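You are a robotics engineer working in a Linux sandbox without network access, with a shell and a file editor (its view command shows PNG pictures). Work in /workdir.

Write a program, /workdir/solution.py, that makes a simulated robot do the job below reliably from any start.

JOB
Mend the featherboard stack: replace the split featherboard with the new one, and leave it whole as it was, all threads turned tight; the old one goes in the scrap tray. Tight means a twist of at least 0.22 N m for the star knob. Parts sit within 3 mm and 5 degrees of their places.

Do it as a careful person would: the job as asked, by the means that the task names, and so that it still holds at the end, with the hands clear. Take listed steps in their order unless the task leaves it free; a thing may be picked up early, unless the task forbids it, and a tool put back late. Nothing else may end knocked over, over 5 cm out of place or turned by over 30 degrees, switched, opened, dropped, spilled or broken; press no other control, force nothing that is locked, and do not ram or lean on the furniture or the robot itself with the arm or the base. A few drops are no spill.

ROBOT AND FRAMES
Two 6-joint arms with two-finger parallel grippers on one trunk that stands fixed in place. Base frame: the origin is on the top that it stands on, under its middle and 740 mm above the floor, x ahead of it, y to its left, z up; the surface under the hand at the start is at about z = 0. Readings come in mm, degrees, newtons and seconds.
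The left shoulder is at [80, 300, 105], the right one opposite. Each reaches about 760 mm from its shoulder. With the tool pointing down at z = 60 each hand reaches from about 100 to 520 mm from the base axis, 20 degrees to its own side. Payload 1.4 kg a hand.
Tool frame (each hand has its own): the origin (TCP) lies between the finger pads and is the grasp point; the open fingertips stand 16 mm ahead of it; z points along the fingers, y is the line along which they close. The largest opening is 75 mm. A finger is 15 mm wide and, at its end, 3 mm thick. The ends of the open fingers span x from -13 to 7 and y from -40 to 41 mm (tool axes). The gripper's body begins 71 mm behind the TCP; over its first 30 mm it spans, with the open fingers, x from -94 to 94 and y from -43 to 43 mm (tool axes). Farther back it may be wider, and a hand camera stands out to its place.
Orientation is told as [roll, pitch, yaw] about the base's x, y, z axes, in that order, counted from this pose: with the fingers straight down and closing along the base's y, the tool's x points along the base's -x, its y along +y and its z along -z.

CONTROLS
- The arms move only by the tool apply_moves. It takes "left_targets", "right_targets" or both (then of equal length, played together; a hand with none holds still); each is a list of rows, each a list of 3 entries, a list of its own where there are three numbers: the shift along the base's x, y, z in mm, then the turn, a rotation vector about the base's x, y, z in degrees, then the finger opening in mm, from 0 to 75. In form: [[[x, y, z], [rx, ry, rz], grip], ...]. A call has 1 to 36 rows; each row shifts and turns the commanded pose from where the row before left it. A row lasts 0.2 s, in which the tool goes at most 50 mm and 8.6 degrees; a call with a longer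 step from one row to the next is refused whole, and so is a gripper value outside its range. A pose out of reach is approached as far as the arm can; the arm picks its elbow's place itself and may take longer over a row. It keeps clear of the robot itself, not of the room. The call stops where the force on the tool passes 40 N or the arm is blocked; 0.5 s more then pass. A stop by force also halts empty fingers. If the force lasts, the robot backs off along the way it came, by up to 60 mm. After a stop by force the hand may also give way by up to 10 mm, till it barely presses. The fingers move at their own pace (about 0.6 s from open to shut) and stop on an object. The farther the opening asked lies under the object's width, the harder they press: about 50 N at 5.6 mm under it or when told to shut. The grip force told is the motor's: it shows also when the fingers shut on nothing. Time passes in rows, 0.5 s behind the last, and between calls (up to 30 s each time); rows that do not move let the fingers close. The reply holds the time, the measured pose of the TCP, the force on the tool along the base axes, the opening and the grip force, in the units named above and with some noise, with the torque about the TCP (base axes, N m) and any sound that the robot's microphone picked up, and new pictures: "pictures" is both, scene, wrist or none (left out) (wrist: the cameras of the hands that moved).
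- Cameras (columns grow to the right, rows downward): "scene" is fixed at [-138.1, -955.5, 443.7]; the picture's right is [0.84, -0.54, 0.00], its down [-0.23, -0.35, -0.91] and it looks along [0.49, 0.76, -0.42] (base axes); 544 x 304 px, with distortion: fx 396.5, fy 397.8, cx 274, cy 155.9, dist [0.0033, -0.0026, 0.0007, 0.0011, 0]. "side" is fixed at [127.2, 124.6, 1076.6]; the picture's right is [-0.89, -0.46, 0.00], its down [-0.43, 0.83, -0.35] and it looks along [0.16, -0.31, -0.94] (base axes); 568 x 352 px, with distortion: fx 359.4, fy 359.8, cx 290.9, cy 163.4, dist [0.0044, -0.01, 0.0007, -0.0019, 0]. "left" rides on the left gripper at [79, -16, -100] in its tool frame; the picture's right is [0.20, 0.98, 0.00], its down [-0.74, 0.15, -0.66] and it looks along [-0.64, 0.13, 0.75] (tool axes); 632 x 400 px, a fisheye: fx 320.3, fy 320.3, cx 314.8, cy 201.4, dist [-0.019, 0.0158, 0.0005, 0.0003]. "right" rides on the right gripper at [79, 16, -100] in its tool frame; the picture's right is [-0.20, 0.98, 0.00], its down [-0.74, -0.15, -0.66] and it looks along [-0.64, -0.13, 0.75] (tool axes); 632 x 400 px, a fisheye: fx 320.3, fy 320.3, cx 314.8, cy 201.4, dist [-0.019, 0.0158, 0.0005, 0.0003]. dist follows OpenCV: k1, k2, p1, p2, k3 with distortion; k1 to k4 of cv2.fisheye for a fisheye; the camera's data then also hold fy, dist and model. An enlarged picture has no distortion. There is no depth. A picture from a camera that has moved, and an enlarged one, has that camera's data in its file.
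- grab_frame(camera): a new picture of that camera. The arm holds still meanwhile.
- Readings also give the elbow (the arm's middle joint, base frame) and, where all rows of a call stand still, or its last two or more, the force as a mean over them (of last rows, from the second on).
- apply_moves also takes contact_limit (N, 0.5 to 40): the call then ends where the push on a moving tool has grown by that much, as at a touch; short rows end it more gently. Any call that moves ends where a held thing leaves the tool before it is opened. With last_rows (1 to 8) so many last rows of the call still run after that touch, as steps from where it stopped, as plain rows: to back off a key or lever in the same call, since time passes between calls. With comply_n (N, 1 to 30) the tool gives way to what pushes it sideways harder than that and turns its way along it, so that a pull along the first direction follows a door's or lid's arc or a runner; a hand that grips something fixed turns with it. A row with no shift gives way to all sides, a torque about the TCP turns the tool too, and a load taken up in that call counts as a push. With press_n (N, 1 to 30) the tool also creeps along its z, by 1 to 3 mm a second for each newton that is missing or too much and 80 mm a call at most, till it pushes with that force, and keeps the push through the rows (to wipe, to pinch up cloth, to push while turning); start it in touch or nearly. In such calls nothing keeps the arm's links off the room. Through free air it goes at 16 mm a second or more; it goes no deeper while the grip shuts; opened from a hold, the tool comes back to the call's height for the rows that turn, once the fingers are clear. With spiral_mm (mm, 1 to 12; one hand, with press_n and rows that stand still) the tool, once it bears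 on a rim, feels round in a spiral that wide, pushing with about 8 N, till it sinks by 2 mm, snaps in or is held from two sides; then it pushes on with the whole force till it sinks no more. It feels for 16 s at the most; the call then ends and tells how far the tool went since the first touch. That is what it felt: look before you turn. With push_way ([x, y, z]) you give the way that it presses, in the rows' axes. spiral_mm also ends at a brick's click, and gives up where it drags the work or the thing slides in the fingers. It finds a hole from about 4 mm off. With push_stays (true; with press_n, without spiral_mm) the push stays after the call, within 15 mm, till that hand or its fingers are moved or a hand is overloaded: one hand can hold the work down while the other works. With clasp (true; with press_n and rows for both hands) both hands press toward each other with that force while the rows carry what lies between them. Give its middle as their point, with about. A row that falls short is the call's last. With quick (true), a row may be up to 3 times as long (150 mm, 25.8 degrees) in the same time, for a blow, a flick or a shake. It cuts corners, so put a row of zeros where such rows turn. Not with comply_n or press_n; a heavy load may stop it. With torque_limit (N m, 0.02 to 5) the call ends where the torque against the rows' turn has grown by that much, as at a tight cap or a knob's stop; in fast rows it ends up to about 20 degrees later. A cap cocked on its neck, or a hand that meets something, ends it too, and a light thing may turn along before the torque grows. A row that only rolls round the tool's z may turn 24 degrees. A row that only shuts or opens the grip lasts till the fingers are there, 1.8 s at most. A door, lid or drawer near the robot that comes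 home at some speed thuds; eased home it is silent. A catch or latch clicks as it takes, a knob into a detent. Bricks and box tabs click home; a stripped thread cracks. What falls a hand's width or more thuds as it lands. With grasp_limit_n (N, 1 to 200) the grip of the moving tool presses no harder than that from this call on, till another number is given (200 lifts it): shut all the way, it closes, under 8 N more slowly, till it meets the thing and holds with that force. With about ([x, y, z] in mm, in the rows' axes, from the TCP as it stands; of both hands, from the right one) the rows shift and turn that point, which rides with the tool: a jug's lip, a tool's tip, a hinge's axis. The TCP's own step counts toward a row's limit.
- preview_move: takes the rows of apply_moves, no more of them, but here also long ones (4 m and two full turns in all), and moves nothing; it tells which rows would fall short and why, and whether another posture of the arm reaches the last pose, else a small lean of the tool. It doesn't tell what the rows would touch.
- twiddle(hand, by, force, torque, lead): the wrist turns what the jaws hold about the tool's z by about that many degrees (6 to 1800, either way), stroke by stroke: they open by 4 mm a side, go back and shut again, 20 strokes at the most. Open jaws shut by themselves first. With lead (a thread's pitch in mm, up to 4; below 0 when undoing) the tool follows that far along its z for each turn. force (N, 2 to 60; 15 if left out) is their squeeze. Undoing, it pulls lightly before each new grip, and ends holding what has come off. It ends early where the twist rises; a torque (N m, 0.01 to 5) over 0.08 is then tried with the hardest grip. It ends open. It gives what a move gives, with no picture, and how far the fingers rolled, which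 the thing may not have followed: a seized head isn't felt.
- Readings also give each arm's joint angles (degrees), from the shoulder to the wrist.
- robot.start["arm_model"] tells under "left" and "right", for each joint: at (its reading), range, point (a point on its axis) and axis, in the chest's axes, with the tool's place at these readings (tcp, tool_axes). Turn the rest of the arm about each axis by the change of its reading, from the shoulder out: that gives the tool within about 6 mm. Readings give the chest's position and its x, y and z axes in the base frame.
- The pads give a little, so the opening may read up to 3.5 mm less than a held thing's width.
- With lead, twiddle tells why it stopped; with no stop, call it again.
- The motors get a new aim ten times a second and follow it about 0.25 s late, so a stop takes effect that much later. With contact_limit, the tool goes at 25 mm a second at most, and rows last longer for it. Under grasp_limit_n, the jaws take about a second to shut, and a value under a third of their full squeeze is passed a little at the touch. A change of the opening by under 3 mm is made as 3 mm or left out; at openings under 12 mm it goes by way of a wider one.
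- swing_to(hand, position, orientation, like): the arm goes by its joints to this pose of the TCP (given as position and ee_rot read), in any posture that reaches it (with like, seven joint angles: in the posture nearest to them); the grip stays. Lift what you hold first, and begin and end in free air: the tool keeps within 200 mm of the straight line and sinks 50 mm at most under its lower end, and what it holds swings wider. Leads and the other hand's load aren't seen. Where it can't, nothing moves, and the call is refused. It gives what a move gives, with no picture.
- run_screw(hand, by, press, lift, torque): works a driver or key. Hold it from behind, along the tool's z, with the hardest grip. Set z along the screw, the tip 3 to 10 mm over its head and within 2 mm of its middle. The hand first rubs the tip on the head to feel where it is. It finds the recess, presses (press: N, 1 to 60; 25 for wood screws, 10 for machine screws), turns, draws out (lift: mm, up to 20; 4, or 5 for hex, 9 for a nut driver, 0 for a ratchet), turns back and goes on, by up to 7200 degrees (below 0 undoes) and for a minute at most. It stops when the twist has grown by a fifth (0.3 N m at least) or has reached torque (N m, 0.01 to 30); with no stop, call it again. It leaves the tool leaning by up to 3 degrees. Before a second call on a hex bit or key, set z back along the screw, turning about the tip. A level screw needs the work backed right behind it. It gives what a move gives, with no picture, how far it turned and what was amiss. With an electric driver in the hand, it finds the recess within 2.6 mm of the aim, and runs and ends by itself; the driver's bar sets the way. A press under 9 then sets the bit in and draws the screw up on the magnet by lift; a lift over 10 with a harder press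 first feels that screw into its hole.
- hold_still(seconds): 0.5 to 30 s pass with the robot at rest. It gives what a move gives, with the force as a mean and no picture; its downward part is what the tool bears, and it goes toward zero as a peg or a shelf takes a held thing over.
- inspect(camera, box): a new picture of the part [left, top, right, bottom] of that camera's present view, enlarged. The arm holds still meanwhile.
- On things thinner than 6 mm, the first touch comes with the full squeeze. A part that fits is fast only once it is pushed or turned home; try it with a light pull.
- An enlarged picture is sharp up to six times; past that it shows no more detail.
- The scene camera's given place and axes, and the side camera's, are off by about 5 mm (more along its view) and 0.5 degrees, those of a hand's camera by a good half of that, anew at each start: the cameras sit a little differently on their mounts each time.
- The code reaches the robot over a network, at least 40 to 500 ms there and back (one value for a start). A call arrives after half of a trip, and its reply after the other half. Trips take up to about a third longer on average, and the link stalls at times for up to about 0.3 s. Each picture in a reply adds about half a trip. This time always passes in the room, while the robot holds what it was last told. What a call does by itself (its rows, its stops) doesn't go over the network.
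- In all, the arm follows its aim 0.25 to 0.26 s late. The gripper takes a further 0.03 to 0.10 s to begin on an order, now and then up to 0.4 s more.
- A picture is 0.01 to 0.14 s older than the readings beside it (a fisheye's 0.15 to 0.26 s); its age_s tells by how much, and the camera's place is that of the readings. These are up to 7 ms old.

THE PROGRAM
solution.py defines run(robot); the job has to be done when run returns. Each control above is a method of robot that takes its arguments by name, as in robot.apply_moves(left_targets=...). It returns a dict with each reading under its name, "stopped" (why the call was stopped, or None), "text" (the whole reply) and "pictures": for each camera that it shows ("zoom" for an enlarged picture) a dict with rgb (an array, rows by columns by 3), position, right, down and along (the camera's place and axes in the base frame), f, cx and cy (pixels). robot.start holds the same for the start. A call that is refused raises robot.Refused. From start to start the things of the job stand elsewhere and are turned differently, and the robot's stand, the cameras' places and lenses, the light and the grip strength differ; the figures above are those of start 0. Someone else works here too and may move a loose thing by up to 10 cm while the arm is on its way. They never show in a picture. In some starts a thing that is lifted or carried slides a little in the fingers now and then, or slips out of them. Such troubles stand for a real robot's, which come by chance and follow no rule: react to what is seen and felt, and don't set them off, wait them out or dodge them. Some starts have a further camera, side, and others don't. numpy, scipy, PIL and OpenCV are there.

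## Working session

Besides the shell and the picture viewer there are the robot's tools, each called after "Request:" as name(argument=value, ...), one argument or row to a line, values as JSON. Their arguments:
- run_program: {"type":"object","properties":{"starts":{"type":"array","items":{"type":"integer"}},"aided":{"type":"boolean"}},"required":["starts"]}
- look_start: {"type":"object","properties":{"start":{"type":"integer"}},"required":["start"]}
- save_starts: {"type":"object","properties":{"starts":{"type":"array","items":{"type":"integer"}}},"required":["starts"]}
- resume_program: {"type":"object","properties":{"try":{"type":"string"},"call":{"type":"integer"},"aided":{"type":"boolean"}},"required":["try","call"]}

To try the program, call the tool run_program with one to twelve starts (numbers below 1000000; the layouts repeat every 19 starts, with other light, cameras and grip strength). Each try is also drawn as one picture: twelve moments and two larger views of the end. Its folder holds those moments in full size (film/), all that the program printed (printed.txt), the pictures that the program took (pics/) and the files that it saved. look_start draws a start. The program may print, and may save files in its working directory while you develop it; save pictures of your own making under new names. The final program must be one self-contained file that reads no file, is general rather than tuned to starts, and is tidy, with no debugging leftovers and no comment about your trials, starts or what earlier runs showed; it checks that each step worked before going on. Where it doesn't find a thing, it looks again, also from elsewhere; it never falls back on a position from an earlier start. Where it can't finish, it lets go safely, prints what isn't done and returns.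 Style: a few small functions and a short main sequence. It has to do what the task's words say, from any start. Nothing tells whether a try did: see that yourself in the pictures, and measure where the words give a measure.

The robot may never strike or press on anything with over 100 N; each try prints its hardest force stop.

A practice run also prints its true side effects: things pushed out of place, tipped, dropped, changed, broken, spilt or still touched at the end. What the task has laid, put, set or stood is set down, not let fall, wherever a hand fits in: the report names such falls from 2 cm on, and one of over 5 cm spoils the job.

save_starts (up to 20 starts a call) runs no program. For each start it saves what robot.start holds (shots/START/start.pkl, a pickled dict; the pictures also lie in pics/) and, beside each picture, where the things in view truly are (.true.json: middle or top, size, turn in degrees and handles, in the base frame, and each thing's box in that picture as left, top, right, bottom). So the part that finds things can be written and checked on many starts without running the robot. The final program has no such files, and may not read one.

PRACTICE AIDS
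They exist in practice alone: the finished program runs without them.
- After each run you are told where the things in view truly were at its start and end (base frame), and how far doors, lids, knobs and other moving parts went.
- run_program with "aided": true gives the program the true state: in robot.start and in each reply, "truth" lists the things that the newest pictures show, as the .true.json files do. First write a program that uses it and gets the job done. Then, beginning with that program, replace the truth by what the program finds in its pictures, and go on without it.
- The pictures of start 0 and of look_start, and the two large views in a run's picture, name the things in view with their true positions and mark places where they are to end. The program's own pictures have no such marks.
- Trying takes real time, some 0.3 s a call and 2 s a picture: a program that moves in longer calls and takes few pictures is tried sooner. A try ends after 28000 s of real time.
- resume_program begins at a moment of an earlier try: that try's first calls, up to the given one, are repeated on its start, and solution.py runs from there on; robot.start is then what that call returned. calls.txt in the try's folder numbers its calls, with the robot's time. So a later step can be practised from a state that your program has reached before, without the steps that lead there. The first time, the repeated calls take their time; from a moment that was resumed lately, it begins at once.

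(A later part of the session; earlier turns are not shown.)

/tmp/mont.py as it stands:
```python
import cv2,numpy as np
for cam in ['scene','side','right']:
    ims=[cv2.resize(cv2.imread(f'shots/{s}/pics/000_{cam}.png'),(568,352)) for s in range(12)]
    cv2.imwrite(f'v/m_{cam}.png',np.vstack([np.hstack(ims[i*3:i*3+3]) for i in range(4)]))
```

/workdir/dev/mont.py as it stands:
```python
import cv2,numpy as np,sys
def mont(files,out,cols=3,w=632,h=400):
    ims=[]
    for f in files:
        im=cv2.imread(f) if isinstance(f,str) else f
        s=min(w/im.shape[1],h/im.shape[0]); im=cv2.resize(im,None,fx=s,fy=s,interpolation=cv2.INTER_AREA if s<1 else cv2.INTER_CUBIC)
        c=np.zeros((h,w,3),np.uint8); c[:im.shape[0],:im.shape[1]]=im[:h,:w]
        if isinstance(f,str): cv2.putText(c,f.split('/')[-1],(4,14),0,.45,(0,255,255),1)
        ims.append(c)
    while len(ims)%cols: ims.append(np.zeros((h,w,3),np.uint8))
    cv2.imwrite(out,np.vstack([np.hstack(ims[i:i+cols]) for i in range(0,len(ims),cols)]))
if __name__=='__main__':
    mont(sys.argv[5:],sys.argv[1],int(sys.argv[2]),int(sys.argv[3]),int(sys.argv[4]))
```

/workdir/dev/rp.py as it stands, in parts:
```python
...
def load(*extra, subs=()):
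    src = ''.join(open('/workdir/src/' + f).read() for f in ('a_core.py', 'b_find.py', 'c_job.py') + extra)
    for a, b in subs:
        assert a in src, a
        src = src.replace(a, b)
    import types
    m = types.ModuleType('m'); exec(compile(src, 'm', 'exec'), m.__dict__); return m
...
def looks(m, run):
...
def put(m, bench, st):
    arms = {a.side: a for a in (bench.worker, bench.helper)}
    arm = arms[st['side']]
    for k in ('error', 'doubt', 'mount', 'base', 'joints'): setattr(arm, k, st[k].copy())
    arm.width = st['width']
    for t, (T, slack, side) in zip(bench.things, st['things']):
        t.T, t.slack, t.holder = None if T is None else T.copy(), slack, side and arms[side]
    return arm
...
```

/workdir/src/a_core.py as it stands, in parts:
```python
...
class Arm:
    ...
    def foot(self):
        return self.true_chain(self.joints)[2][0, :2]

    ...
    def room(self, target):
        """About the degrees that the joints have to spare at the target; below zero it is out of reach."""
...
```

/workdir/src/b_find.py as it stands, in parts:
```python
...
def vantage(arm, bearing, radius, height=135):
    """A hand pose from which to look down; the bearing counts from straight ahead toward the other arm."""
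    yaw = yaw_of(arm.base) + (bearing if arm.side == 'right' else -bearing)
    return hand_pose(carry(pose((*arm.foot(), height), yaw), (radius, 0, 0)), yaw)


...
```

Request:
run_program(
  starts=[27,28,29,30,31,32,33,35],
  aided=true,
)

```text
start 27: the program ran to its end; ended at 146 s after 88 calls; force stops 0; side effects: none; picture: runs/025_start27/film.png
truly, at the start (base frame, mm): new featherboard middle [217.0, -26.0, 7.0], turned -73.0 degrees; spacer block middle [350.0, -300.0, 29.0], turned -90.0 degrees; red featherboard middle [359.0, -300.0, 45.0], turned -90.0 degrees; clamp bar middle [350.0, -300.0, 56.0], turned -90.0 degrees; star knob middle [350.0, -260.0, 73.0], turned -90.0 degrees; star knob middle [350.0, -340.0, 73.0], turned -90.0 degrees; split featherboard middle [359.0, -300.0, 13.0], turned -90.0 degrees; scrap tray top [345.0, -590.0, 4.0], turned -90.0 degrees; leaflet middle [670.0, -319.0, 133.0], turned -95.0 degrees; scrap tray middle [345.0, -590.0, 16.0], turned -90.0 degrees
truly, at the end (base frame, mm): new featherboard middle [217.0, -26.0, 7.0], turned -73.0 degrees; spacer block middle [350.0, -300.0, 29.0], turned -90.0 degrees; red featherboard middle [359.0, -300.0, 45.0], turned -90.0 degrees; clamp bar middle [350.0, -300.0, 56.0], turned -90.0 degrees; star knob middle [350.0, -260.0, 73.0], turned -90.0 degrees; star knob middle [350.0, -340.0, 73.0], turned -90.0 degrees; split featherboard middle [359.0, -300.0, 13.0], turned -90.0 degrees; scrap tray top [345.0, -590.0, 4.0], turned -90.0 degrees; scrap tray middle [345.0, -590.0, 16.0], turned -90.0 degrees; leaflet middle [670.0, -319.0, 133.0], turned -95.0 degrees; cedar slat middle [288.0, 743.0, 28.0], turned -90.0 degrees
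Not done: the scrap tray is nowhere to be seen.
The new featherboard is not in its place.
The star knob is not in its place.
The star knob is not in its place.

start 28: the program ran to its end; ended at 1120 s after 561 calls; force stops 0; side effects: none; picture: runs/025_start28/film.png
truly, at the start (base frame, mm): new featherboard middle [278.0, -64.0, 7.0], turned 84.0 degrees; spacer block middle [350.0, -250.0, 29.0], turned -90.0 degrees; red featherboard middle [359.0, -250.0, 45.0], turned -90.0 degrees; clamp bar middle [350.0, -250.0, 56.0], turned -90.0 degrees; star knob middle [350.0, -210.0, 73.0], turned -90.0 degrees; star knob middle [350.0, -290.0, 73.0], turned -90.0 degrees; split featherboard middle [359.0, -250.0, 13.0], turned -90.0 degrees; scrap tray top [345.0, -540.0, 4.0], turned -90.0 degrees; scrap tray middle [345.0, -540.0, 16.0], turned -90.0 degrees; leaflet middle [678.0, -240.0, 133.0], turned -103.0 degrees
truly, at the end (base frame, mm): new featherboard middle [359.0, -249.0, 13.0], turned -91.0 degrees; spacer block middle [350.0, -250.0, 29.0], turned -90.0 degrees; red featherboard middle [360.0, -249.0, 45.0], turned -90.0 degrees; clamp bar middle [351.0, -249.0, 56.0], turned -90.0 degrees; star knob middle [350.0, -210.0, 73.0], turned 69.0 degrees; star knob middle [350.0, -290.0, 73.0], turned -129.0 degrees; split featherboard middle [347.0, -542.0, 11.0], turned -90.0 degrees; scrap tray top [345.0, -540.0, 4.0], turned -90.0 degrees; scrap tray middle [345.0, -540.0, 16.0], turned -90.0 degrees; leaflet middle [678.0, -240.0, 133.0], turned -103.0 degrees
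The stack is mended and the split featherboard is in the scrap tray.

start 29: the program ran to its end; ended at 1008 s after 547 calls; force stops 0; side effects: none; picture: runs/025_start29/film.png
truly, at the start (base frame, mm): new featherboard middle [211.0, -80.0, 7.0], turned -166.0 degrees; spacer block middle [350.0, -200.0, 29.0], turned -90.0 degrees; red featherboard middle [359.0, -200.0, 45.0], turned -90.0 degrees; clamp bar middle [350.0, -200.0, 56.0], turned -90.0 degrees; star knob middle [350.0, -160.0, 73.0], turned -90.0 degrees; star knob middle [350.0, -240.0, 73.0], turned -90.0 degrees; split featherboard middle [359.0, -200.0, 13.0], turned -90.0 degrees; scrap tray top [345.0, -490.0, 4.0], turned -90.0 degrees; scrap tray middle [345.0, -490.0, 16.0], turned -90.0 degrees; leaflet middle [663.0, -190.0, 133.0], turned -81.0 degrees
truly, at the end (base frame, mm): new featherboard middle [359.0, -200.0, 13.0], turned -90.0 degrees; spacer block middle [350.0, -199.0, 29.0], turned -90.0 degrees; red featherboard middle [359.0, -199.0, 45.0], turned -90.0 degrees; clamp bar middle [351.0, -200.0, 56.0], turned -90.0 degrees; star knob middle [350.0, -160.0, 73.0], turned 80.0 degrees; star knob middle [350.0, -240.0, 73.0], turned -117.0 degrees; split featherboard middle [344.0, -491.0, 11.0], turned -90.0 degrees; scrap tray top [345.0, -490.0, 4.0], turned -90.0 degrees; scrap tray middle [345.0, -490.0, 16.0], turned -90.0 degrees; leaflet middle [663.0, -190.0, 133.0], turned -81.0 degrees
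The stack is mended and the split featherboard is in the scrap tray.

start 30: the program ran to its end; ended at 1004 s after 543 calls; force stops 0; side effects: none; picture: runs/025_start30/film.png
truly, at the start (base frame, mm): new featherboard middle [321.0, 16.0, 7.0], turned 137.0 degrees; spacer block middle [350.0, -250.0, 29.0], turned -90.0 degrees; red featherboard middle [359.0, -250.0, 45.0], turned -90.0 degrees; clamp bar middle [350.0, -250.0, 56.0], turned -90.0 degrees; star knob middle [350.0, -210.0, 73.0], turned -90.0 degrees; star knob middle [350.0, -290.0, 73.0], turned -90.0 degrees; split featherboard middle [359.0, -250.0, 13.0], turned -90.0 degrees; scrap tray top [345.0, -540.0, 4.0], turned -90.0 degrees; leaflet middle [656.0, -239.0, 133.0], turned -92.0 degrees; scrap tray middle [345.0, -540.0, 16.0], turned -90.0 degrees
truly, at the end (base frame, mm): new featherboard middle [359.0, -250.0, 13.0], turned -90.0 degrees; spacer block middle [350.0, -250.0, 29.0], turned -90.0 degrees; red featherboard middle [359.0, -250.0, 45.0], turned -90.0 degrees; clamp bar middle [350.0, -251.0, 56.0], turned -90.0 degrees; star knob middle [350.0, -210.0, 73.0], turned 70.0 degrees; star knob middle [350.0, -290.0, 73.0], turned -124.0 degrees; split featherboard middle [344.0, -541.0, 11.0], turned -90.0 degrees; scrap tray top [345.0, -540.0, 4.0], turned -90.0 degrees; scrap tray middle [345.0, -540.0, 16.0], turned -90.0 degrees; leaflet middle [656.0, -239.0, 133.0], turned -92.0 degrees
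The stack is mended and the split featherboard is in the scrap tray.

start 31: the program ran to its end; ended at 134 s after 88 calls; force stops 0; side effects: none; picture: runs/025_start31/film.png
truly, at the start (base frame, mm): new featherboard middle [261.0, -4.0, 7.0], turned -178.0 degrees; spacer block middle [350.0, -300.0, 29.0], turned -90.0 degrees; red featherboard middle [359.0, -300.0, 45.0], turned -90.0 degrees; clamp bar middle [350.0, -300.0, 56.0], turned -90.0 degrees; star knob middle [350.0, -260.0, 73.0], turned -90.0 degrees; star knob middle [350.0, -340.0, 73.0], turned -90.0 degrees; split featherboard middle [359.0, -300.0, 13.0], turned -90.0 degrees; scrap tray top [345.0, -590.0, 4.0], turned -90.0 degrees; leaflet middle [686.0, -339.0, 133.0], turned -89.0 degrees; scrap tray middle [345.0, -590.0, 16.0], turned -90.0 degrees
truly, at the end (base frame, mm): new featherboard middle [261.0, -4.0, 7.0], turned -178.0 degrees; spacer block middle [350.0, -300.0, 29.0], turned -90.0 degrees; red featherboard middle [359.0, -300.0, 45.0], turned -90.0 degrees; clamp bar middle [350.0, -300.0, 56.0], turned -90.0 degrees; star knob middle [350.0, -260.0, 73.0], turned -90.0 degrees; star knob middle [350.0, -340.0, 73.0], turned -90.0 degrees; split featherboard middle [359.0, -300.0, 13.0], turned -90.0 degrees; scrap tray top [345.0, -590.0, 4.0], turned -90.0 degrees; scrap tray middle [345.0, -590.0, 16.0], turned -90.0 degrees; leaflet middle [686.0, -339.0, 133.0], turned -89.0 degrees
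Not done: the scrap tray is nowhere to be seen.
The new featherboard is not in its place.
The star knob is not in its place.
The star knob is not in its place.

start 32: the program ran to its end; ended at 1534 s after 719 calls; force stops 0; side effects: none; picture: runs/025_start32/film.png
truly, at the start (base frame, mm): new featherboard middle [211.0, -59.0, 7.0], turned 168.0 degrees; spacer block middle [350.0, -250.0, 29.0], turned -90.0 degrees; red featherboard middle [359.0, -250.0, 45.0], turned -90.0 degrees; clamp bar middle [350.0, -250.0, 56.0], turned -90.0 degrees; star knob middle [350.0, -210.0, 73.0], turned -90.0 degrees; star knob middle [350.0, -290.0, 73.0], turned -90.0 degrees; split featherboard middle [359.0, -250.0, 13.0], turned -90.0 degrees; scrap tray top [345.0, -540.0, 4.0], turned -90.0 degrees; scrap tray middle [345.0, -540.0, 16.0], turned -90.0 degrees; leaflet middle [693.0, -254.0, 133.0], turned -91.0 degrees
truly, at the end (base frame, mm): new featherboard middle [359.0, -249.0, 13.0], turned -90.0 degrees; spacer block middle [349.0, -249.0, 29.0], turned -90.0 degrees; red featherboard middle [359.0, -250.0, 45.0], turned -90.0 degrees; clamp bar middle [351.0, -250.0, 56.0], turned -90.0 degrees; star knob middle [350.0, -210.0, 73.0], turned 73.0 degrees; star knob middle [350.0, -290.0, 73.0], turned -128.0 degrees; split featherboard middle [346.0, -541.0, 11.0], turned -90.0 degrees; scrap tray top [345.0, -540.0, 4.0], turned -90.0 degrees; scrap tray middle [345.0, -540.0, 16.0], turned -90.0 degrees; leaflet middle [693.0, -254.0, 133.0], turned -91.0 degrees
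Trying again: the split featherboard slipped out.
Trying again: the split featherboard is not where it should be.
Trying again: the split featherboard is not where it should be.
Trying again: the star knob is not where it should be.
The stack is mended and the split featherboard is in the scrap tray.

start 33: the program ran to its end; ended at 1246 s after 552 calls; force stops 0; side effects: none; picture: runs/025_start33/film.png
truly, at the start (base frame, mm): new featherboard middle [261.0, -29.0, 7.0], turned 80.0 degrees; spacer block middle [350.0, -250.0, 29.0], turned -90.0 degrees; red featherboard middle [359.0, -250.0, 45.0], turned -90.0 degrees; clamp bar middle [350.0, -250.0, 56.0], turned -90.0 degrees; star knob middle [350.0, -210.0, 73.0], turned -90.0 degrees; star knob middle [350.0, -290.0, 73.0], turned -90.0 degrees; split featherboard middle [359.0, -250.0, 13.0], turned -90.0 degrees; scrap tray top [345.0, -540.0, 4.0], turned -90.0 degrees; scrap tray middle [345.0, -540.0, 16.0], turned -90.0 degrees; leaflet middle [677.0, -248.0, 133.0], turned -97.0 degrees
truly, at the end (base frame, mm): new featherboard middle [359.0, -250.0, 13.0], turned -90.0 degrees; spacer block middle [350.0, -249.0, 29.0], turned -90.0 degrees; red featherboard middle [359.0, -249.0, 45.0], turned -90.0 degrees; clamp bar middle [350.0, -251.0, 56.0], turned -90.0 degrees; star knob middle [350.0, -210.0, 73.0], turned 70.0 degrees; star knob middle [350.0, -290.0, 73.0], turned -126.0 degrees; split featherboard middle [344.0, -541.0, 11.0], turned -90.0 degrees; scrap tray top [345.0, -540.0, 4.0], turned -90.0 degrees; scrap tray middle [345.0, -540.0, 16.0], turned -90.0 degrees; leaflet middle [677.0, -248.0, 133.0], turned -97.0 degrees
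The stack is mended and the split featherboard is in the scrap tray.

start 35: the program ran to its end; ended at 160 s after 88 calls; force stops 0; side effects: none; picture: runs/025_start35/film.png
truly, at the start (base frame, mm): new featherboard middle [279.0, -52.0, 7.0], turned -48.0 degrees; spacer block middle [350.0, -250.0, 29.0], turned -90.0 degrees; red featherboard middle [359.0, -250.0, 45.0], turned -90.0 degrees; clamp bar middle [350.0, -250.0, 56.0], turned -90.0 degrees; star knob middle [350.0, -210.0, 73.0], turned -90.0 degrees; star knob middle [350.0, -290.0, 73.0], turned -90.0 degrees; split featherboard middle [359.0, -250.0, 13.0], turned -90.0 degrees; scrap tray top [345.0, -540.0, 4.0], turned -90.0 degrees; scrap tray middle [345.0, -540.0, 16.0], turned -90.0 degrees; leaflet middle [680.0, -215.0, 133.0], turned -92.0 degrees
truly, at the end (base frame, mm): new featherboard middle [279.0, -52.0, 7.0], turned -48.0 degrees; spacer block middle [350.0, -250.0, 29.0], turned -90.0 degrees; red featherboard middle [359.0, -250.0, 45.0], turned -90.0 degrees; clamp bar middle [350.0, -250.0, 56.0], turned -90.0 degrees; star knob middle [350.0, -210.0, 73.0], turned -90.0 degrees; star knob middle [350.0, -290.0, 73.0], turned -90.0 degrees; split featherboard middle [359.0, -250.0, 13.0], turned -90.0 degrees; scrap tray top [345.0, -540.0, 4.0], turned -90.0 degrees; scrap tray middle [345.0, -540.0, 16.0], turned -90.0 degrees; leaflet middle [680.0, -215.0, 133.0], turned -92.0 degrees
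Not done: the scrap tray is nowhere to be seen.
The new featherboard is not in its place.
The star knob is not in its place.
The star knob is not in its place.
```

```bash
cd /workdir; for s in 27 31 35; do echo == $s; head -30 runs/025_start$s/dbg.txt | cut -c1-220; done; cat dev/f1.py; cat dev/rp.py; cat dev/raw.py
```

```text
== 27
> survey c0 t0
  look 1 c7 r (9.2 -42.8 123.9 -59.1 0.2 0.1) moved (10.3 0.8 -0.2) [st 0.85/280] [red 0.95/56] [bar 1.00/36] [knob 0.77/90] [knob 0.94/17]
  look 2 c8 r (8.9 -42.8 123.7 -59.2 0.3 -0.0) moved (-0.2 0.0 -0.2) [st 0.75/332] [red 0.97/62] [bar 0.97/38] [knob 0.85/81] [knob 0.74/23]
  look 3 c10 r (1.3 44.7 124.4 59.4 -0.0 0.2) moved (1.2 0.5 -0.2) [st 0.83/419] [red 0.95/42] [bar 0.54/37] [knob 0.83/52] [knob 0.88/90 (-0.0 0.0 -0.6 -1.0)]
  look 4 c11 r (1.5 44.4 124.3 59.3 -0.0 0.3) moved (0.1 -0.3 -0.1) [st 0.80/329] [sp 0.78/23] [red 0.89/79] [bar 0.88/40] [knob 0.69/39] [knob 0.80/85]
> find scrap tray  c11 t17.1
  look 5 c13 r (21.6 -216.9 143.2 71.0 -0.2 -0.4) moved (-0.8 2.1 2.0) [st 0.85/346] [old 0.87/23] [red 1.00/33]
  identify scrap tray 2 False 0.00/0 None  
  look 6 c15 r (-2.0 -203.0 140.1 0.9 -0.3 0.0) moved (0.5 -0.7 -0.6) [st 0.91/386] [old 0.96/25] [sp 0.88/17] [red 0.91/46] [bar 0.83/30] [knob 0.95/86] [knob 0.93/30 (0.0 0.0 1.0 1.8)]
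  identify scrap tray 2 True 0.92/117 (-6.5 -290.3 0.0 0.0 -0.0 -0.1)  
  look 7 c17 r (-42.0 -250.7 135.9 -43.8 -0.2 0.1) moved (-1.0 -1.2 -0.1) [st 0.92/172]
  identify scrap tray 2 True 0.87/104 (-7.0 -290.1 0.0 0.0 0.0 -179.9)  
  look 8 c19 r (38.3 -122.4 134.6 -19.7 0.0 0.1) moved (0.5 -0.2 -0.4) [st 0.87/394] [red 1.00/31] [knob 0.88/32]
  identify scrap tray 2 True 0.69/131 (-5.6 -290.4 0.0 0.0 0.0 179.8)  
  look 9 c21 r (-98.2 -191.9 133.4 -43.8 0.6 -0.2) moved (0.4 0.9 0.2) [st 0.89/284] [old 0.94/16] [red 1.00/31] [bar 0.89/27] [knob 0.90/81]
  identify scrap tray 2 False 0.00/0 None  
  look 10 c23 r (-38.7 -95.5 134.2 -19.8 -0.0 0.0) moved (-0.4 -0.5 -0.2) [st 0.84/458] [old 0.98/60] [sp 0.98/49] [red 0.98/84] [bar 1.00/62] [knob 0.68/62] [knob 0.94/87]
  identify scrap tray 2 True 0.73/104 (-6.6 -288.4 0.0 0.0 0.0 -0.0)  
  look 11 c25 r (-168.2 -124.6 135.7 -44.0 -0.4 -0.1) moved (0.7 0.3 0.5) [st 0.93/272] [old 0.88/104] [sp 0.96/51] [red 0.97/94] [bar 0.99/71] [knob 0.89/88] [knob 0.85/27 (-0.0 0.0 -0.6 -1.1)]
  identify scrap tray 2 False 0.00/0 None  
  look 12 c27 r (-133.4 -62.2 134.6 -19.5 -0.2 0.2) moved (-0.2 -0.5 -0.2) [st 0.93/326] [old 0.85/81] [sp 0.97/38] [red 0.99/68] [bar 1.00/35] [knob 0.96/23 (0.0 0.0 -0.3 4.0)] [knob 0.91/64]
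  identify scrap tray 1 False 0.00/0 None  
  look 13 c29 r (-23.9 21.6 134.6 5.7 0.0 0.2) moved (-0.1 -0.0 -0.5) [st 0.85/509] [old 0.92/62] [sp 0.98/48] [red 0.96/90] [bar 1.00/61] [knob 0.84/61 (0.0 -0.0 0.7 -4.1)] [knob 0.81/90 (0.0 -0.0 0.1 1.9)]
  identify scrap tray 2 True 0.73/103 (-5.3 -288.3 0.0 0.0 -0.0 -0.1)  
  look 14 c31 r (56.2 29.3 135.7 5.8 0.1 0.1) moved (0.5 0.1 -0.8) [st 0.82/460] [red 1.00/55] [bar 1.00/30] [knob 0.86/91] [knob 0.72/50]
  identify scrap tray 2 False 0.00/0 None  
  look 15 c33 r (-121.6 12.8 135.0 6.0 -0.1 -0.1) moved (0.0 0.7 0.4) [st 0.74/160] [old 0.97/92] [sp 1.00/47] [red 0.97/75] [bar 1.00/59] [knob 0.90/50] [knob 0.92/88 (0.0 -0.0 -0.4 -1.2)]
  identify scrap tray 2 True 0.93/147 (-1.3 -290.4 0.0 0.0 -0.0 179.6)  
  look 16 c35 r (-146.9 80.6 135.1 30.6 0.3 -0.1) moved (-0.5 -0.8 0.5) [st 0.93/298] [old 0.97/78] [sp 1.00/31] [red 0.98/53] [bar 0.94/36] [knob 0.93/69 (0.0 -0.0 0.0 -1.1)]
  identify scrap tray 2 False 0.00/0 None  
== 31
> survey c0 t0
  look 1 c7 r (1.1 -43.4 125.3 -59.4 -0.1 -0.1) moved (1.2 0.3 -0.5) [st 0.87/304] [red 0.89/53] [bar 1.00/34] [knob 0.89/90]
  look 2 c8 r (0.8 -43.5 125.1 -59.5 -0.0 -0.0) moved (-0.3 -0.0 -0.2) [st 0.81/316] [red 0.91/56] [bar 1.00/18] [knob 0.80/84] [knob 0.88/17]
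  look 3 c10 r (2.1 44.5 124.2 59.5 0.3 0.0) moved (0.5 0.4 -0.1) [st 0.96/432] [red 1.00/41] [bar 0.53/36] [knob 0.83/48] [knob 0.87/89 (-0.0 -0.0 -1.4 0.0)]
  look 4 c11 r (2.3 44.3 124.1 59.4 0.3 0.0) moved (0.2 -0.2 -0.2) [st 0.85/337] [red 0.88/72] [bar 0.97/40] [knob 0.61/31] [knob 0.82/84]
> find scrap tray  c11 t16.6
  look 5 c13 r (-12.2 -202.8 140.2 74.9 0.1 0.0) moved (-0.3 2.6 0.1) [st 0.86/374] [old 0.87/63] [sp 0.91/22] [red 0.93/72] [bar 0.57/42] [knob 0.75/71]
  identify scrap tray 2 False 0.00/0 None  
  look 6 c15 r (-23.5 -165.4 140.9 5.0 -0.2 -0.0) moved (-0.0 -1.0 0.4) [st 0.91/346] [old 1.00/29] [sp 0.93/15] [red 0.96/76] [bar 0.67/61] [knob 0.91/82 (-0.0 0.1 0.6 -1.4)] [knob 0.89/88]
  identify scrap tray 2 True 0.82/122 (-7.9 -287.3 0.0 0.0 0.0 -179.9)  
  look 7 c17 r (-33.0 -231.8 135.2 -40.0 -0.4 0.0) moved (-0.3 -1.1 -0.4) [st 0.94/224]
  identify scrap tray 2 True 0.92/112 (-6.7 -288.7 0.0 0.0 0.0 -0.4)  
  look 8 c19 r (37.7 -95.0 135.7 -15.3 0.0 0.2) moved (0.7 0.4 0.1) [st 0.88/405] [red 0.98/53] [knob 0.81/47]
  identify scrap tray 2 True 0.81/152 (-5.1 -288.4 0.0 0.0 0.0 -0.4)  
  look 9 c21 r (-93.3 -177.7 135.0 -40.2 0.1 0.0) moved (-0.2 0.3 0.0) [st 0.91/308] [old 0.95/21] [sp 1.00/16] [red 1.00/39] [bar 0.57/35] [knob 0.88/81]
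  identify scrap tray 2 False 0.00/0 None  
  look 10 c23 r (-38.7 -76.7 134.2 -15.2 -0.0 0.1) moved (-0.3 -0.4 0.4) [st 0.95/450] [old 1.00/59] [sp 0.96/49] [red 1.00/86] [bar 0.73/64] [knob 0.75/67 (0.0 0.0 0.1 -1.1)] [knob 0.94/87]
  identify scrap tray 2 True 0.84/107 (-6.8 -287.1 0.0 0.0 0.0 -178.6)  
  look 11 c25 r (-169.8 -113.2 134.7 -40.1 -0.3 -0.2) moved (0.3 -0.3 0.3) [st 0.80/229] [old 0.87/104] [sp 0.96/51] [red 0.98/97] [bar 0.97/74] [knob 0.84/83] [knob 0.91/34]
  identify scrap tray 2 False 0.00/0 None  
  look 12 c27 r (-136.7 -47.6 134.1 -15.3 -0.0 -0.0) moved (-0.1 -0.3 -0.2) [st 0.95/312] [old 0.86/81] [sp 0.97/36] [red 0.99/67] [bar 1.00/33] [knob 0.90/58] [knob 0.83/29 (0.0 -0.0 0.7 3.6)]
  identify scrap tray 0 False 0.00/0 None  
  look 13 c29 r (-33.1 42.1 135.4 9.6 0.2 -0.0) moved (-0.1 0.1 -0.0) [st 0.85/465] [old 0.97/61] [sp 0.98/48] [red 0.98/84] [bar 1.00/60] [knob 0.90/59] [knob 0.77/90 (0.0 -0.0 0.4 -3.2)]
  identify scrap tray 2 False 0.00/0 None  
  look 14 c31 r (45.7 55.7 134.5 9.7 0.1 0.0) moved (0.0 -0.3 -0.7) [st 0.89/465] [red 0.96/68] [bar 1.00/40] [knob 0.95/92] [knob 0.86/64]
  identify scrap tray 2 False 0.00/0 None  
  look 15 c33 r (-131.2 26.4 135.8 9.8 -0.2 -0.1) moved (0.1 0.2 0.5) [st 0.80/231] [old 0.99/83] [sp 1.00/40] [red 0.97/73] [bar 1.00/55] [knob 0.93/27] [knob 0.89/91 (0.0 -0.0 -0.8 1.3)]
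  identify scrap tray 2 False 0.00/0 None  
  look 16 c35 r (-162.0 93.6 134.8 35.2 0.2 0.1) moved (-0.4 -0.3 0.4) [st 0.97/241] [old 0.96/75] [sp 0.97/37] [red 0.97/63] [bar 0.98/50] [knob 0.79/63]
  identify scrap tray 2 False 0.00/0 None  
== 35
> survey c0 t0
  look 1 c7 r (-1.5 -44.6 125.2 -59.2 0.0 -0.1) moved (-2.3 0.6 -0.2) [st 0.78/316] [red 0.80/56] [bar 0.91/35] [knob 0.84/89] [knob 0.81/21]
  look 2 c8 r (-1.6 -44.7 124.9 -59.2 0.1 -0.1) moved (-0.2 -0.1 -0.3) [st 0.81/320] [old 1.00/32] [red 0.90/30] [bar 1.00/17] [knob 0.83/84] [knob 0.81/21]
  look 3 c10 r (1.6 43.4 125.8 59.5 0.3 0.0) moved (0.8 -0.4 0.1) [st 0.94/434] [red 0.95/42] [bar 0.59/39] [knob 0.81/59 (-0.0 -0.0 -0.1 -1.1)] [knob 0.87/91 (0.0 -0.1 -0.8 -1.2)]
  look 4 c11 r (2.0 43.3 125.3 59.4 0.3 -0.1) moved (0.4 -0.0 -0.5) [st 0.79/334] [sp 0.85/33] [red 0.91/80] [bar 0.85/41] [knob 0.61/41] [knob 0.82/83]
> find scrap tray  c11 t18.8
  look 5 c13 r (11.0 -213.1 141.9 76.9 0.0 -0.2) moved (-0.6 2.3 0.5) [st 0.81/357] [old 0.94/32] [sp 0.94/16] [red 0.94/67] [bar 0.42/26] [knob 0.68/50]
  identify scrap tray 2 False 0.00/0 None  
  look 6 c15 r (-15.6 -201.8 140.5 7.0 -0.0 0.2) moved (-0.2 -0.6 0.3) [st 0.88/349] [old 0.91/23] [sp 0.88/16] [red 0.80/56] [bar 0.60/42] [knob 0.89/84 (-0.0 0.0 0.2 1.5)] [knob 0.88/56]
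  identify scrap tray 2 True 0.83/124 (-6.9 -290.1 0.0 0.0 -0.0 -0.4)  
  look 7 c17 r (-24.2 -268.3 134.7 -38.2 -0.3 0.0) moved (-0.1 -0.7 -0.1) [st 0.88/155]
  identify scrap tray 2 True 0.86/103 (-6.7 -289.8 0.0 0.0 -0.0 179.7)  
  look 8 c19 r (43.2 -131.8 135.2 -13.7 -0.2 0.2) moved (0.2 -1.0 -0.2) [st 0.88/415] [red 0.91/43] [knob 0.82/38]
  identify scrap tray 2 True 0.83/133 (-4.0 -292.6 0.0 0.0 0.0 -0.1)  
  look 9 c21 r (-84.5 -216.3 133.5 -38.4 0.5 -0.1) moved (0.4 0.4 0.4) [st 0.87/276] [old 0.95/22] [red 0.90/39] [bar 0.74/23] [knob 0.91/44]
  identify scrap tray 2 True 0.99/68 (-7.3 -287.8 0.0 0.0 -0.0 179.2)  
  look 10 c23 r (-35.6 -114.0 136.1 -13.6 -0.0 0.1) moved (-0.6 -0.7 0.4) [st 0.89/439] [old 0.87/69] [sp 0.96/48] [red 0.97/89] [bar 0.60/58] [knob 0.75/92] [knob 0.95/81]
  identify scrap tray 2 True 0.79/103 (-6.6 -290.8 0.0 0.0 -0.0 180.0)  
  look 11 c25 r (-161.8 -156.1 135.4 -38.4 -0.3 0.0) moved (0.5 0.3 0.7) [st 0.84/275] [old 0.92/101] [sp 0.98/49] [red 1.00/69] [bar 0.95/55] [knob 0.81/79]
  identify scrap tray 2 True 0.85/96 (-6.4 -284.8 0.0 0.0 0.0 -179.3)  
  look 12 c27 r (-134.1 -89.2 133.9 -13.5 -0.2 -0.1) moved (-0.3 -0.4 -0.2) [st 0.89/300] [old 0.87/83] [sp 0.94/34] [red 0.98/57] [bar 0.97/36] [knob 0.88/72 (-0.0 0.0 -0.3 -1.3)]
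  identify scrap tray 2 False 0.00/0 None  
  look 13 c29 r (-32.8 6.0 135.7 11.7 -0.0 -0.0) moved (-0.5 0.7 -0.2) [st 0.86/463] [old 0.97/61] [sp 0.94/49] [red 0.97/79] [bar 0.93/59] [knob 0.73/67 (0.0 -0.0 0.3 1.5)] [knob 0.89/73]
  identify scrap tray 2 True 0.74/74 (-5.3 -290.4 0.0 0.0 -0.0 180.0)  
  look 14 c31 r (46.2 22.1 134.2 11.8 -0.0 -0.1) moved (0.3 1.1 -1.2) [st 0.86/467] [red 0.96/53] [bar 1.00/17] [knob 0.86/86] [knob 0.86/63]
  identify scrap tray 2 False 0.00/0 None  
  look 15 c33 r (-127.8 -15.7 134.1 11.5 -0.1 -0.1) moved (-0.0 0.0 0.5) [st 0.66/174] [old 0.98/97] [sp 0.96/51] [red 0.94/86] [bar 0.96/68] [knob 0.85/80] [knob 0.80/75]
  identify scrap tray 2 True 0.87/142 (-6.1 -286.9 0.0 0.0 0.0 -178.3)  
  look 16 c35 r (-161.5 50.9 134.6 36.2 0.2 0.0) moved (0.3 -0.7 0.6) [st 0.93/312] [old 0.95/79] [sp 0.94/35] [red 0.98/64] [bar 0.97/30] [knob 0.79/62 (0.0 -0.0 -0.0 2.3)]
  identify scrap tray 2 False 0.00/0 None  
"""finder on logged full-frame looks: f1.py run:look:partindex ..."""
import sys,time; sys.path.insert(0,'/workdir/dev')
from rp import *
from mont import mont
m=load()
np.set_printoptions(suppress=True,precision=1)
def six(T): return np.r_[T[:3,3],m.Rotation.from_matrix(T[:3,:3]).as_euler('xyz',degrees=True)]
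ims=[]
want={}
for a in sys.argv[1:]:
    r,n,k=a.split(':'); want.setdefault(r,{}).setdefault(int(n),[]).append(int(k))
for run in want:
  for bench,e,view in looks(m,run):
    for k in want[run].get(e['n'],[]):
        arm=put(m,bench,e['post']); th=bench.things[k]; old=th.T; th.T=None; th.holder=None
        t=time.time(); cl=m.Clues(view,arm,th,bench.screens(arm,th)); t1=time.time()
        tries=m.guesses(bench,arm,view,th); t2=time.time()
        ok=m.identify(bench,arm,view,th,tries); t3=time.time()
        print(run,e['n'],th.name,len(tries),ok,f'{th.match:.2f}/{th.edges}',six(th.T) if ok else '', 'ASKEW' if th.slack is m.ASKEW else '', 'was',None if old is None else six(old),f'{t1-t:.1f} {t2-t1:.1f} {t3-t2:.1f}')
        im=draw(m,arm,view,[th],bench.screens(arm,th)) if ok else np.ascontiguousarray(view.image[...,::-1]).astype(np.uint8)
        f=cv2.cvtColor(cv2.resize(np.uint8(np.clip(127+127*cl.fill+(0 if cl.grain is None else 127*np.abs(cl.grain)),0,255)).reshape(cl.shape),im.shape[1::-1]),cv2.COLOR_GRAY2BGR)
        for T,sl in tries[:3]:
            px=view.project(m.carry(m.inv(arm.camera())@T,th.corners)); cv2.polylines(f,[cv2.convexHull(np.int32(px))],True,(0,0,255) if sl is m.ASKEW else (0,255,0),1)
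        ims+=[im,f]
mont(ims,'v/a.png',4,395,250)
"""offline replay helpers"""
import pickle, sys, numpy as np, cv2, copy
def load(*extra, subs=()):
    src = ''.join(open('/workdir/src/' + f).read() for f in ('a_core.py', 'b_find.py', 'c_job.py') + extra)
    for a, b in subs:
        assert a in src, a
        src = src.replace(a, b)
    import types
    m = types.ModuleType('m'); exec(compile(src, 'm', 'exec'), m.__dict__); return m
class Fake:
    def __init__(s, start): s.start = start
def looks(m, run):
    log = pickle.load(open(f'/workdir/runs/{run}/log.pkl', 'rb'))
    start = pickle.load(open(f'/workdir/runs/{run}/start.pkl', 'rb'))
    pics = {}
    for e in log:
        if len(e) == 3 and e[0] != 'start':
            for p in e[2].get('pictures', {}).values(): pics[p['call']] = p
    bench = m.Bench(Fake(start))
    for e in log:
        if e[0] == 'fit':
            yield bench, e[1], m.View(pics[e[1]['pic']])
def put(m, bench, st):
    arms = {a.side: a for a in (bench.worker, bench.helper)}
    arm = arms[st['side']]
    for k in ('error', 'doubt', 'mount', 'base', 'joints'): setattr(arm, k, st[k].copy())
    arm.width = st['width']
    for t, (T, slack, side) in zip(bench.things, st['things']):
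        t.T, t.slack, t.holder = None if T is None else T.copy(), slack, side and arms[side]
    return arm
def draw(m, arm, view, things, screens):
    e = m.Edges(view, arm.camera(), things, screens)
    im = np.ascontiguousarray(view.image[..., ::-1]).astype(np.uint8)
    if len(e.P):
        r, v = e.offsets(3)
        for i, u in enumerate(e.pixel):
            c = (255, 128, 0) if e.crease[i] else (0, 255, 0) if v[i] > .35 and abs(r[i]) < 1.6 else (255, 0, 255) if v[i] > .35 else (0, 255, 255)
            cv2.circle(im, tuple(np.int32(u * 16)), 11, c, -1, cv2.LINE_AA, 4)
    return im
"""raw.py out cols w h run:look ... -> montage of the raw pictures of these looks"""
import sys,pickle,numpy as np,cv2
sys.path.insert(0,'/workdir/dev')
from mont import mont
cache={}
def pic(run,n):
    if run not in cache:
        log=pickle.load(open(f'/workdir/runs/{run}/log.pkl','rb'))
        pics={p['call']:p for e in log if len(e)==3 and e[0]!='start' for p in e[2].get('pictures',{}).values()}
        cache[run]={e[1]['n']:pics[e[1]['pic']] for e in log if e[0]=='fit'}
    im=np.ascontiguousarray(cache[run][n]['rgb'][...,::-1])
    cv2.putText(im,f'{run}:{n}',(4,16),0,.5,(0,255,255),1)
    return im
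if __name__=='__main__':
    mont([pic(a.split(':')[0],int(a.split(':')[1])) for a in sys.argv[5:]],sys.argv[1],int(sys.argv[2]),int(sys.argv[3]),int(sys.argv[4]))
```

```bash
cd /workdir; cat > dev/e1.py <<'E'
import sys; sys.path.insert(0,'/workdir/dev')
from rp import *
m=load()
for bench,e,view in looks(m,'025_start27'):
    if e['n']==7: break
arm=put(m,bench,e['post'])
print(arm.limits, arm.foot())
for h in (60,80,100,120,140,150,166,180):
    print(h,[int(arm.room(m.vantage(arm,-30,r,h))) for r in range(130,480,25)])
print(list(range(130,480,25)))
E
python3 dev/e1.py
```

```text
[[-148.  173.]
 [ -88.  118.]
 [   2.  175.]
 [ -88.   88.]
 [   2.  178.]
 [-118.  118.]] [-291.41020554   -4.93305409]
60 [-18, -6, 6, 18, 27, 27, 26, 24, 22, 19, 16, 12, 5, -90]
80 [-18, -6, 6, 18, 23, 22, 21, 20, 18, 15, 12, 7, 0, -90]
100 [-18, -5, 6, 18, 18, 18, 17, 15, 13, 11, 7, 2, -7, -90]
120 [-18, -5, 6, 13, 13, 13, 12, 11, 9, 6, 2, -3, -90, -90]
140 [-17, -5, 6, 9, 9, 9, 8, 6, 4, 1, -3, -11, -90, -90]
150 [-17, -5, 6, 6, 7, 6, 5, 4, 2, -1, -6, -18, -90, -90]
166 [-17, -5, 2, 3, 3, 3, 2, 0, -2, -5, -12, -90, -90, -90]
180 [-17, -5, 0, 0, 0, 0, -1, -3, -5, -10, -19, -90, -90, -90]
[130, 155, 180, 205, 230, 255, 280, 305, 330, 355, 380, 405, 430, 455]
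```

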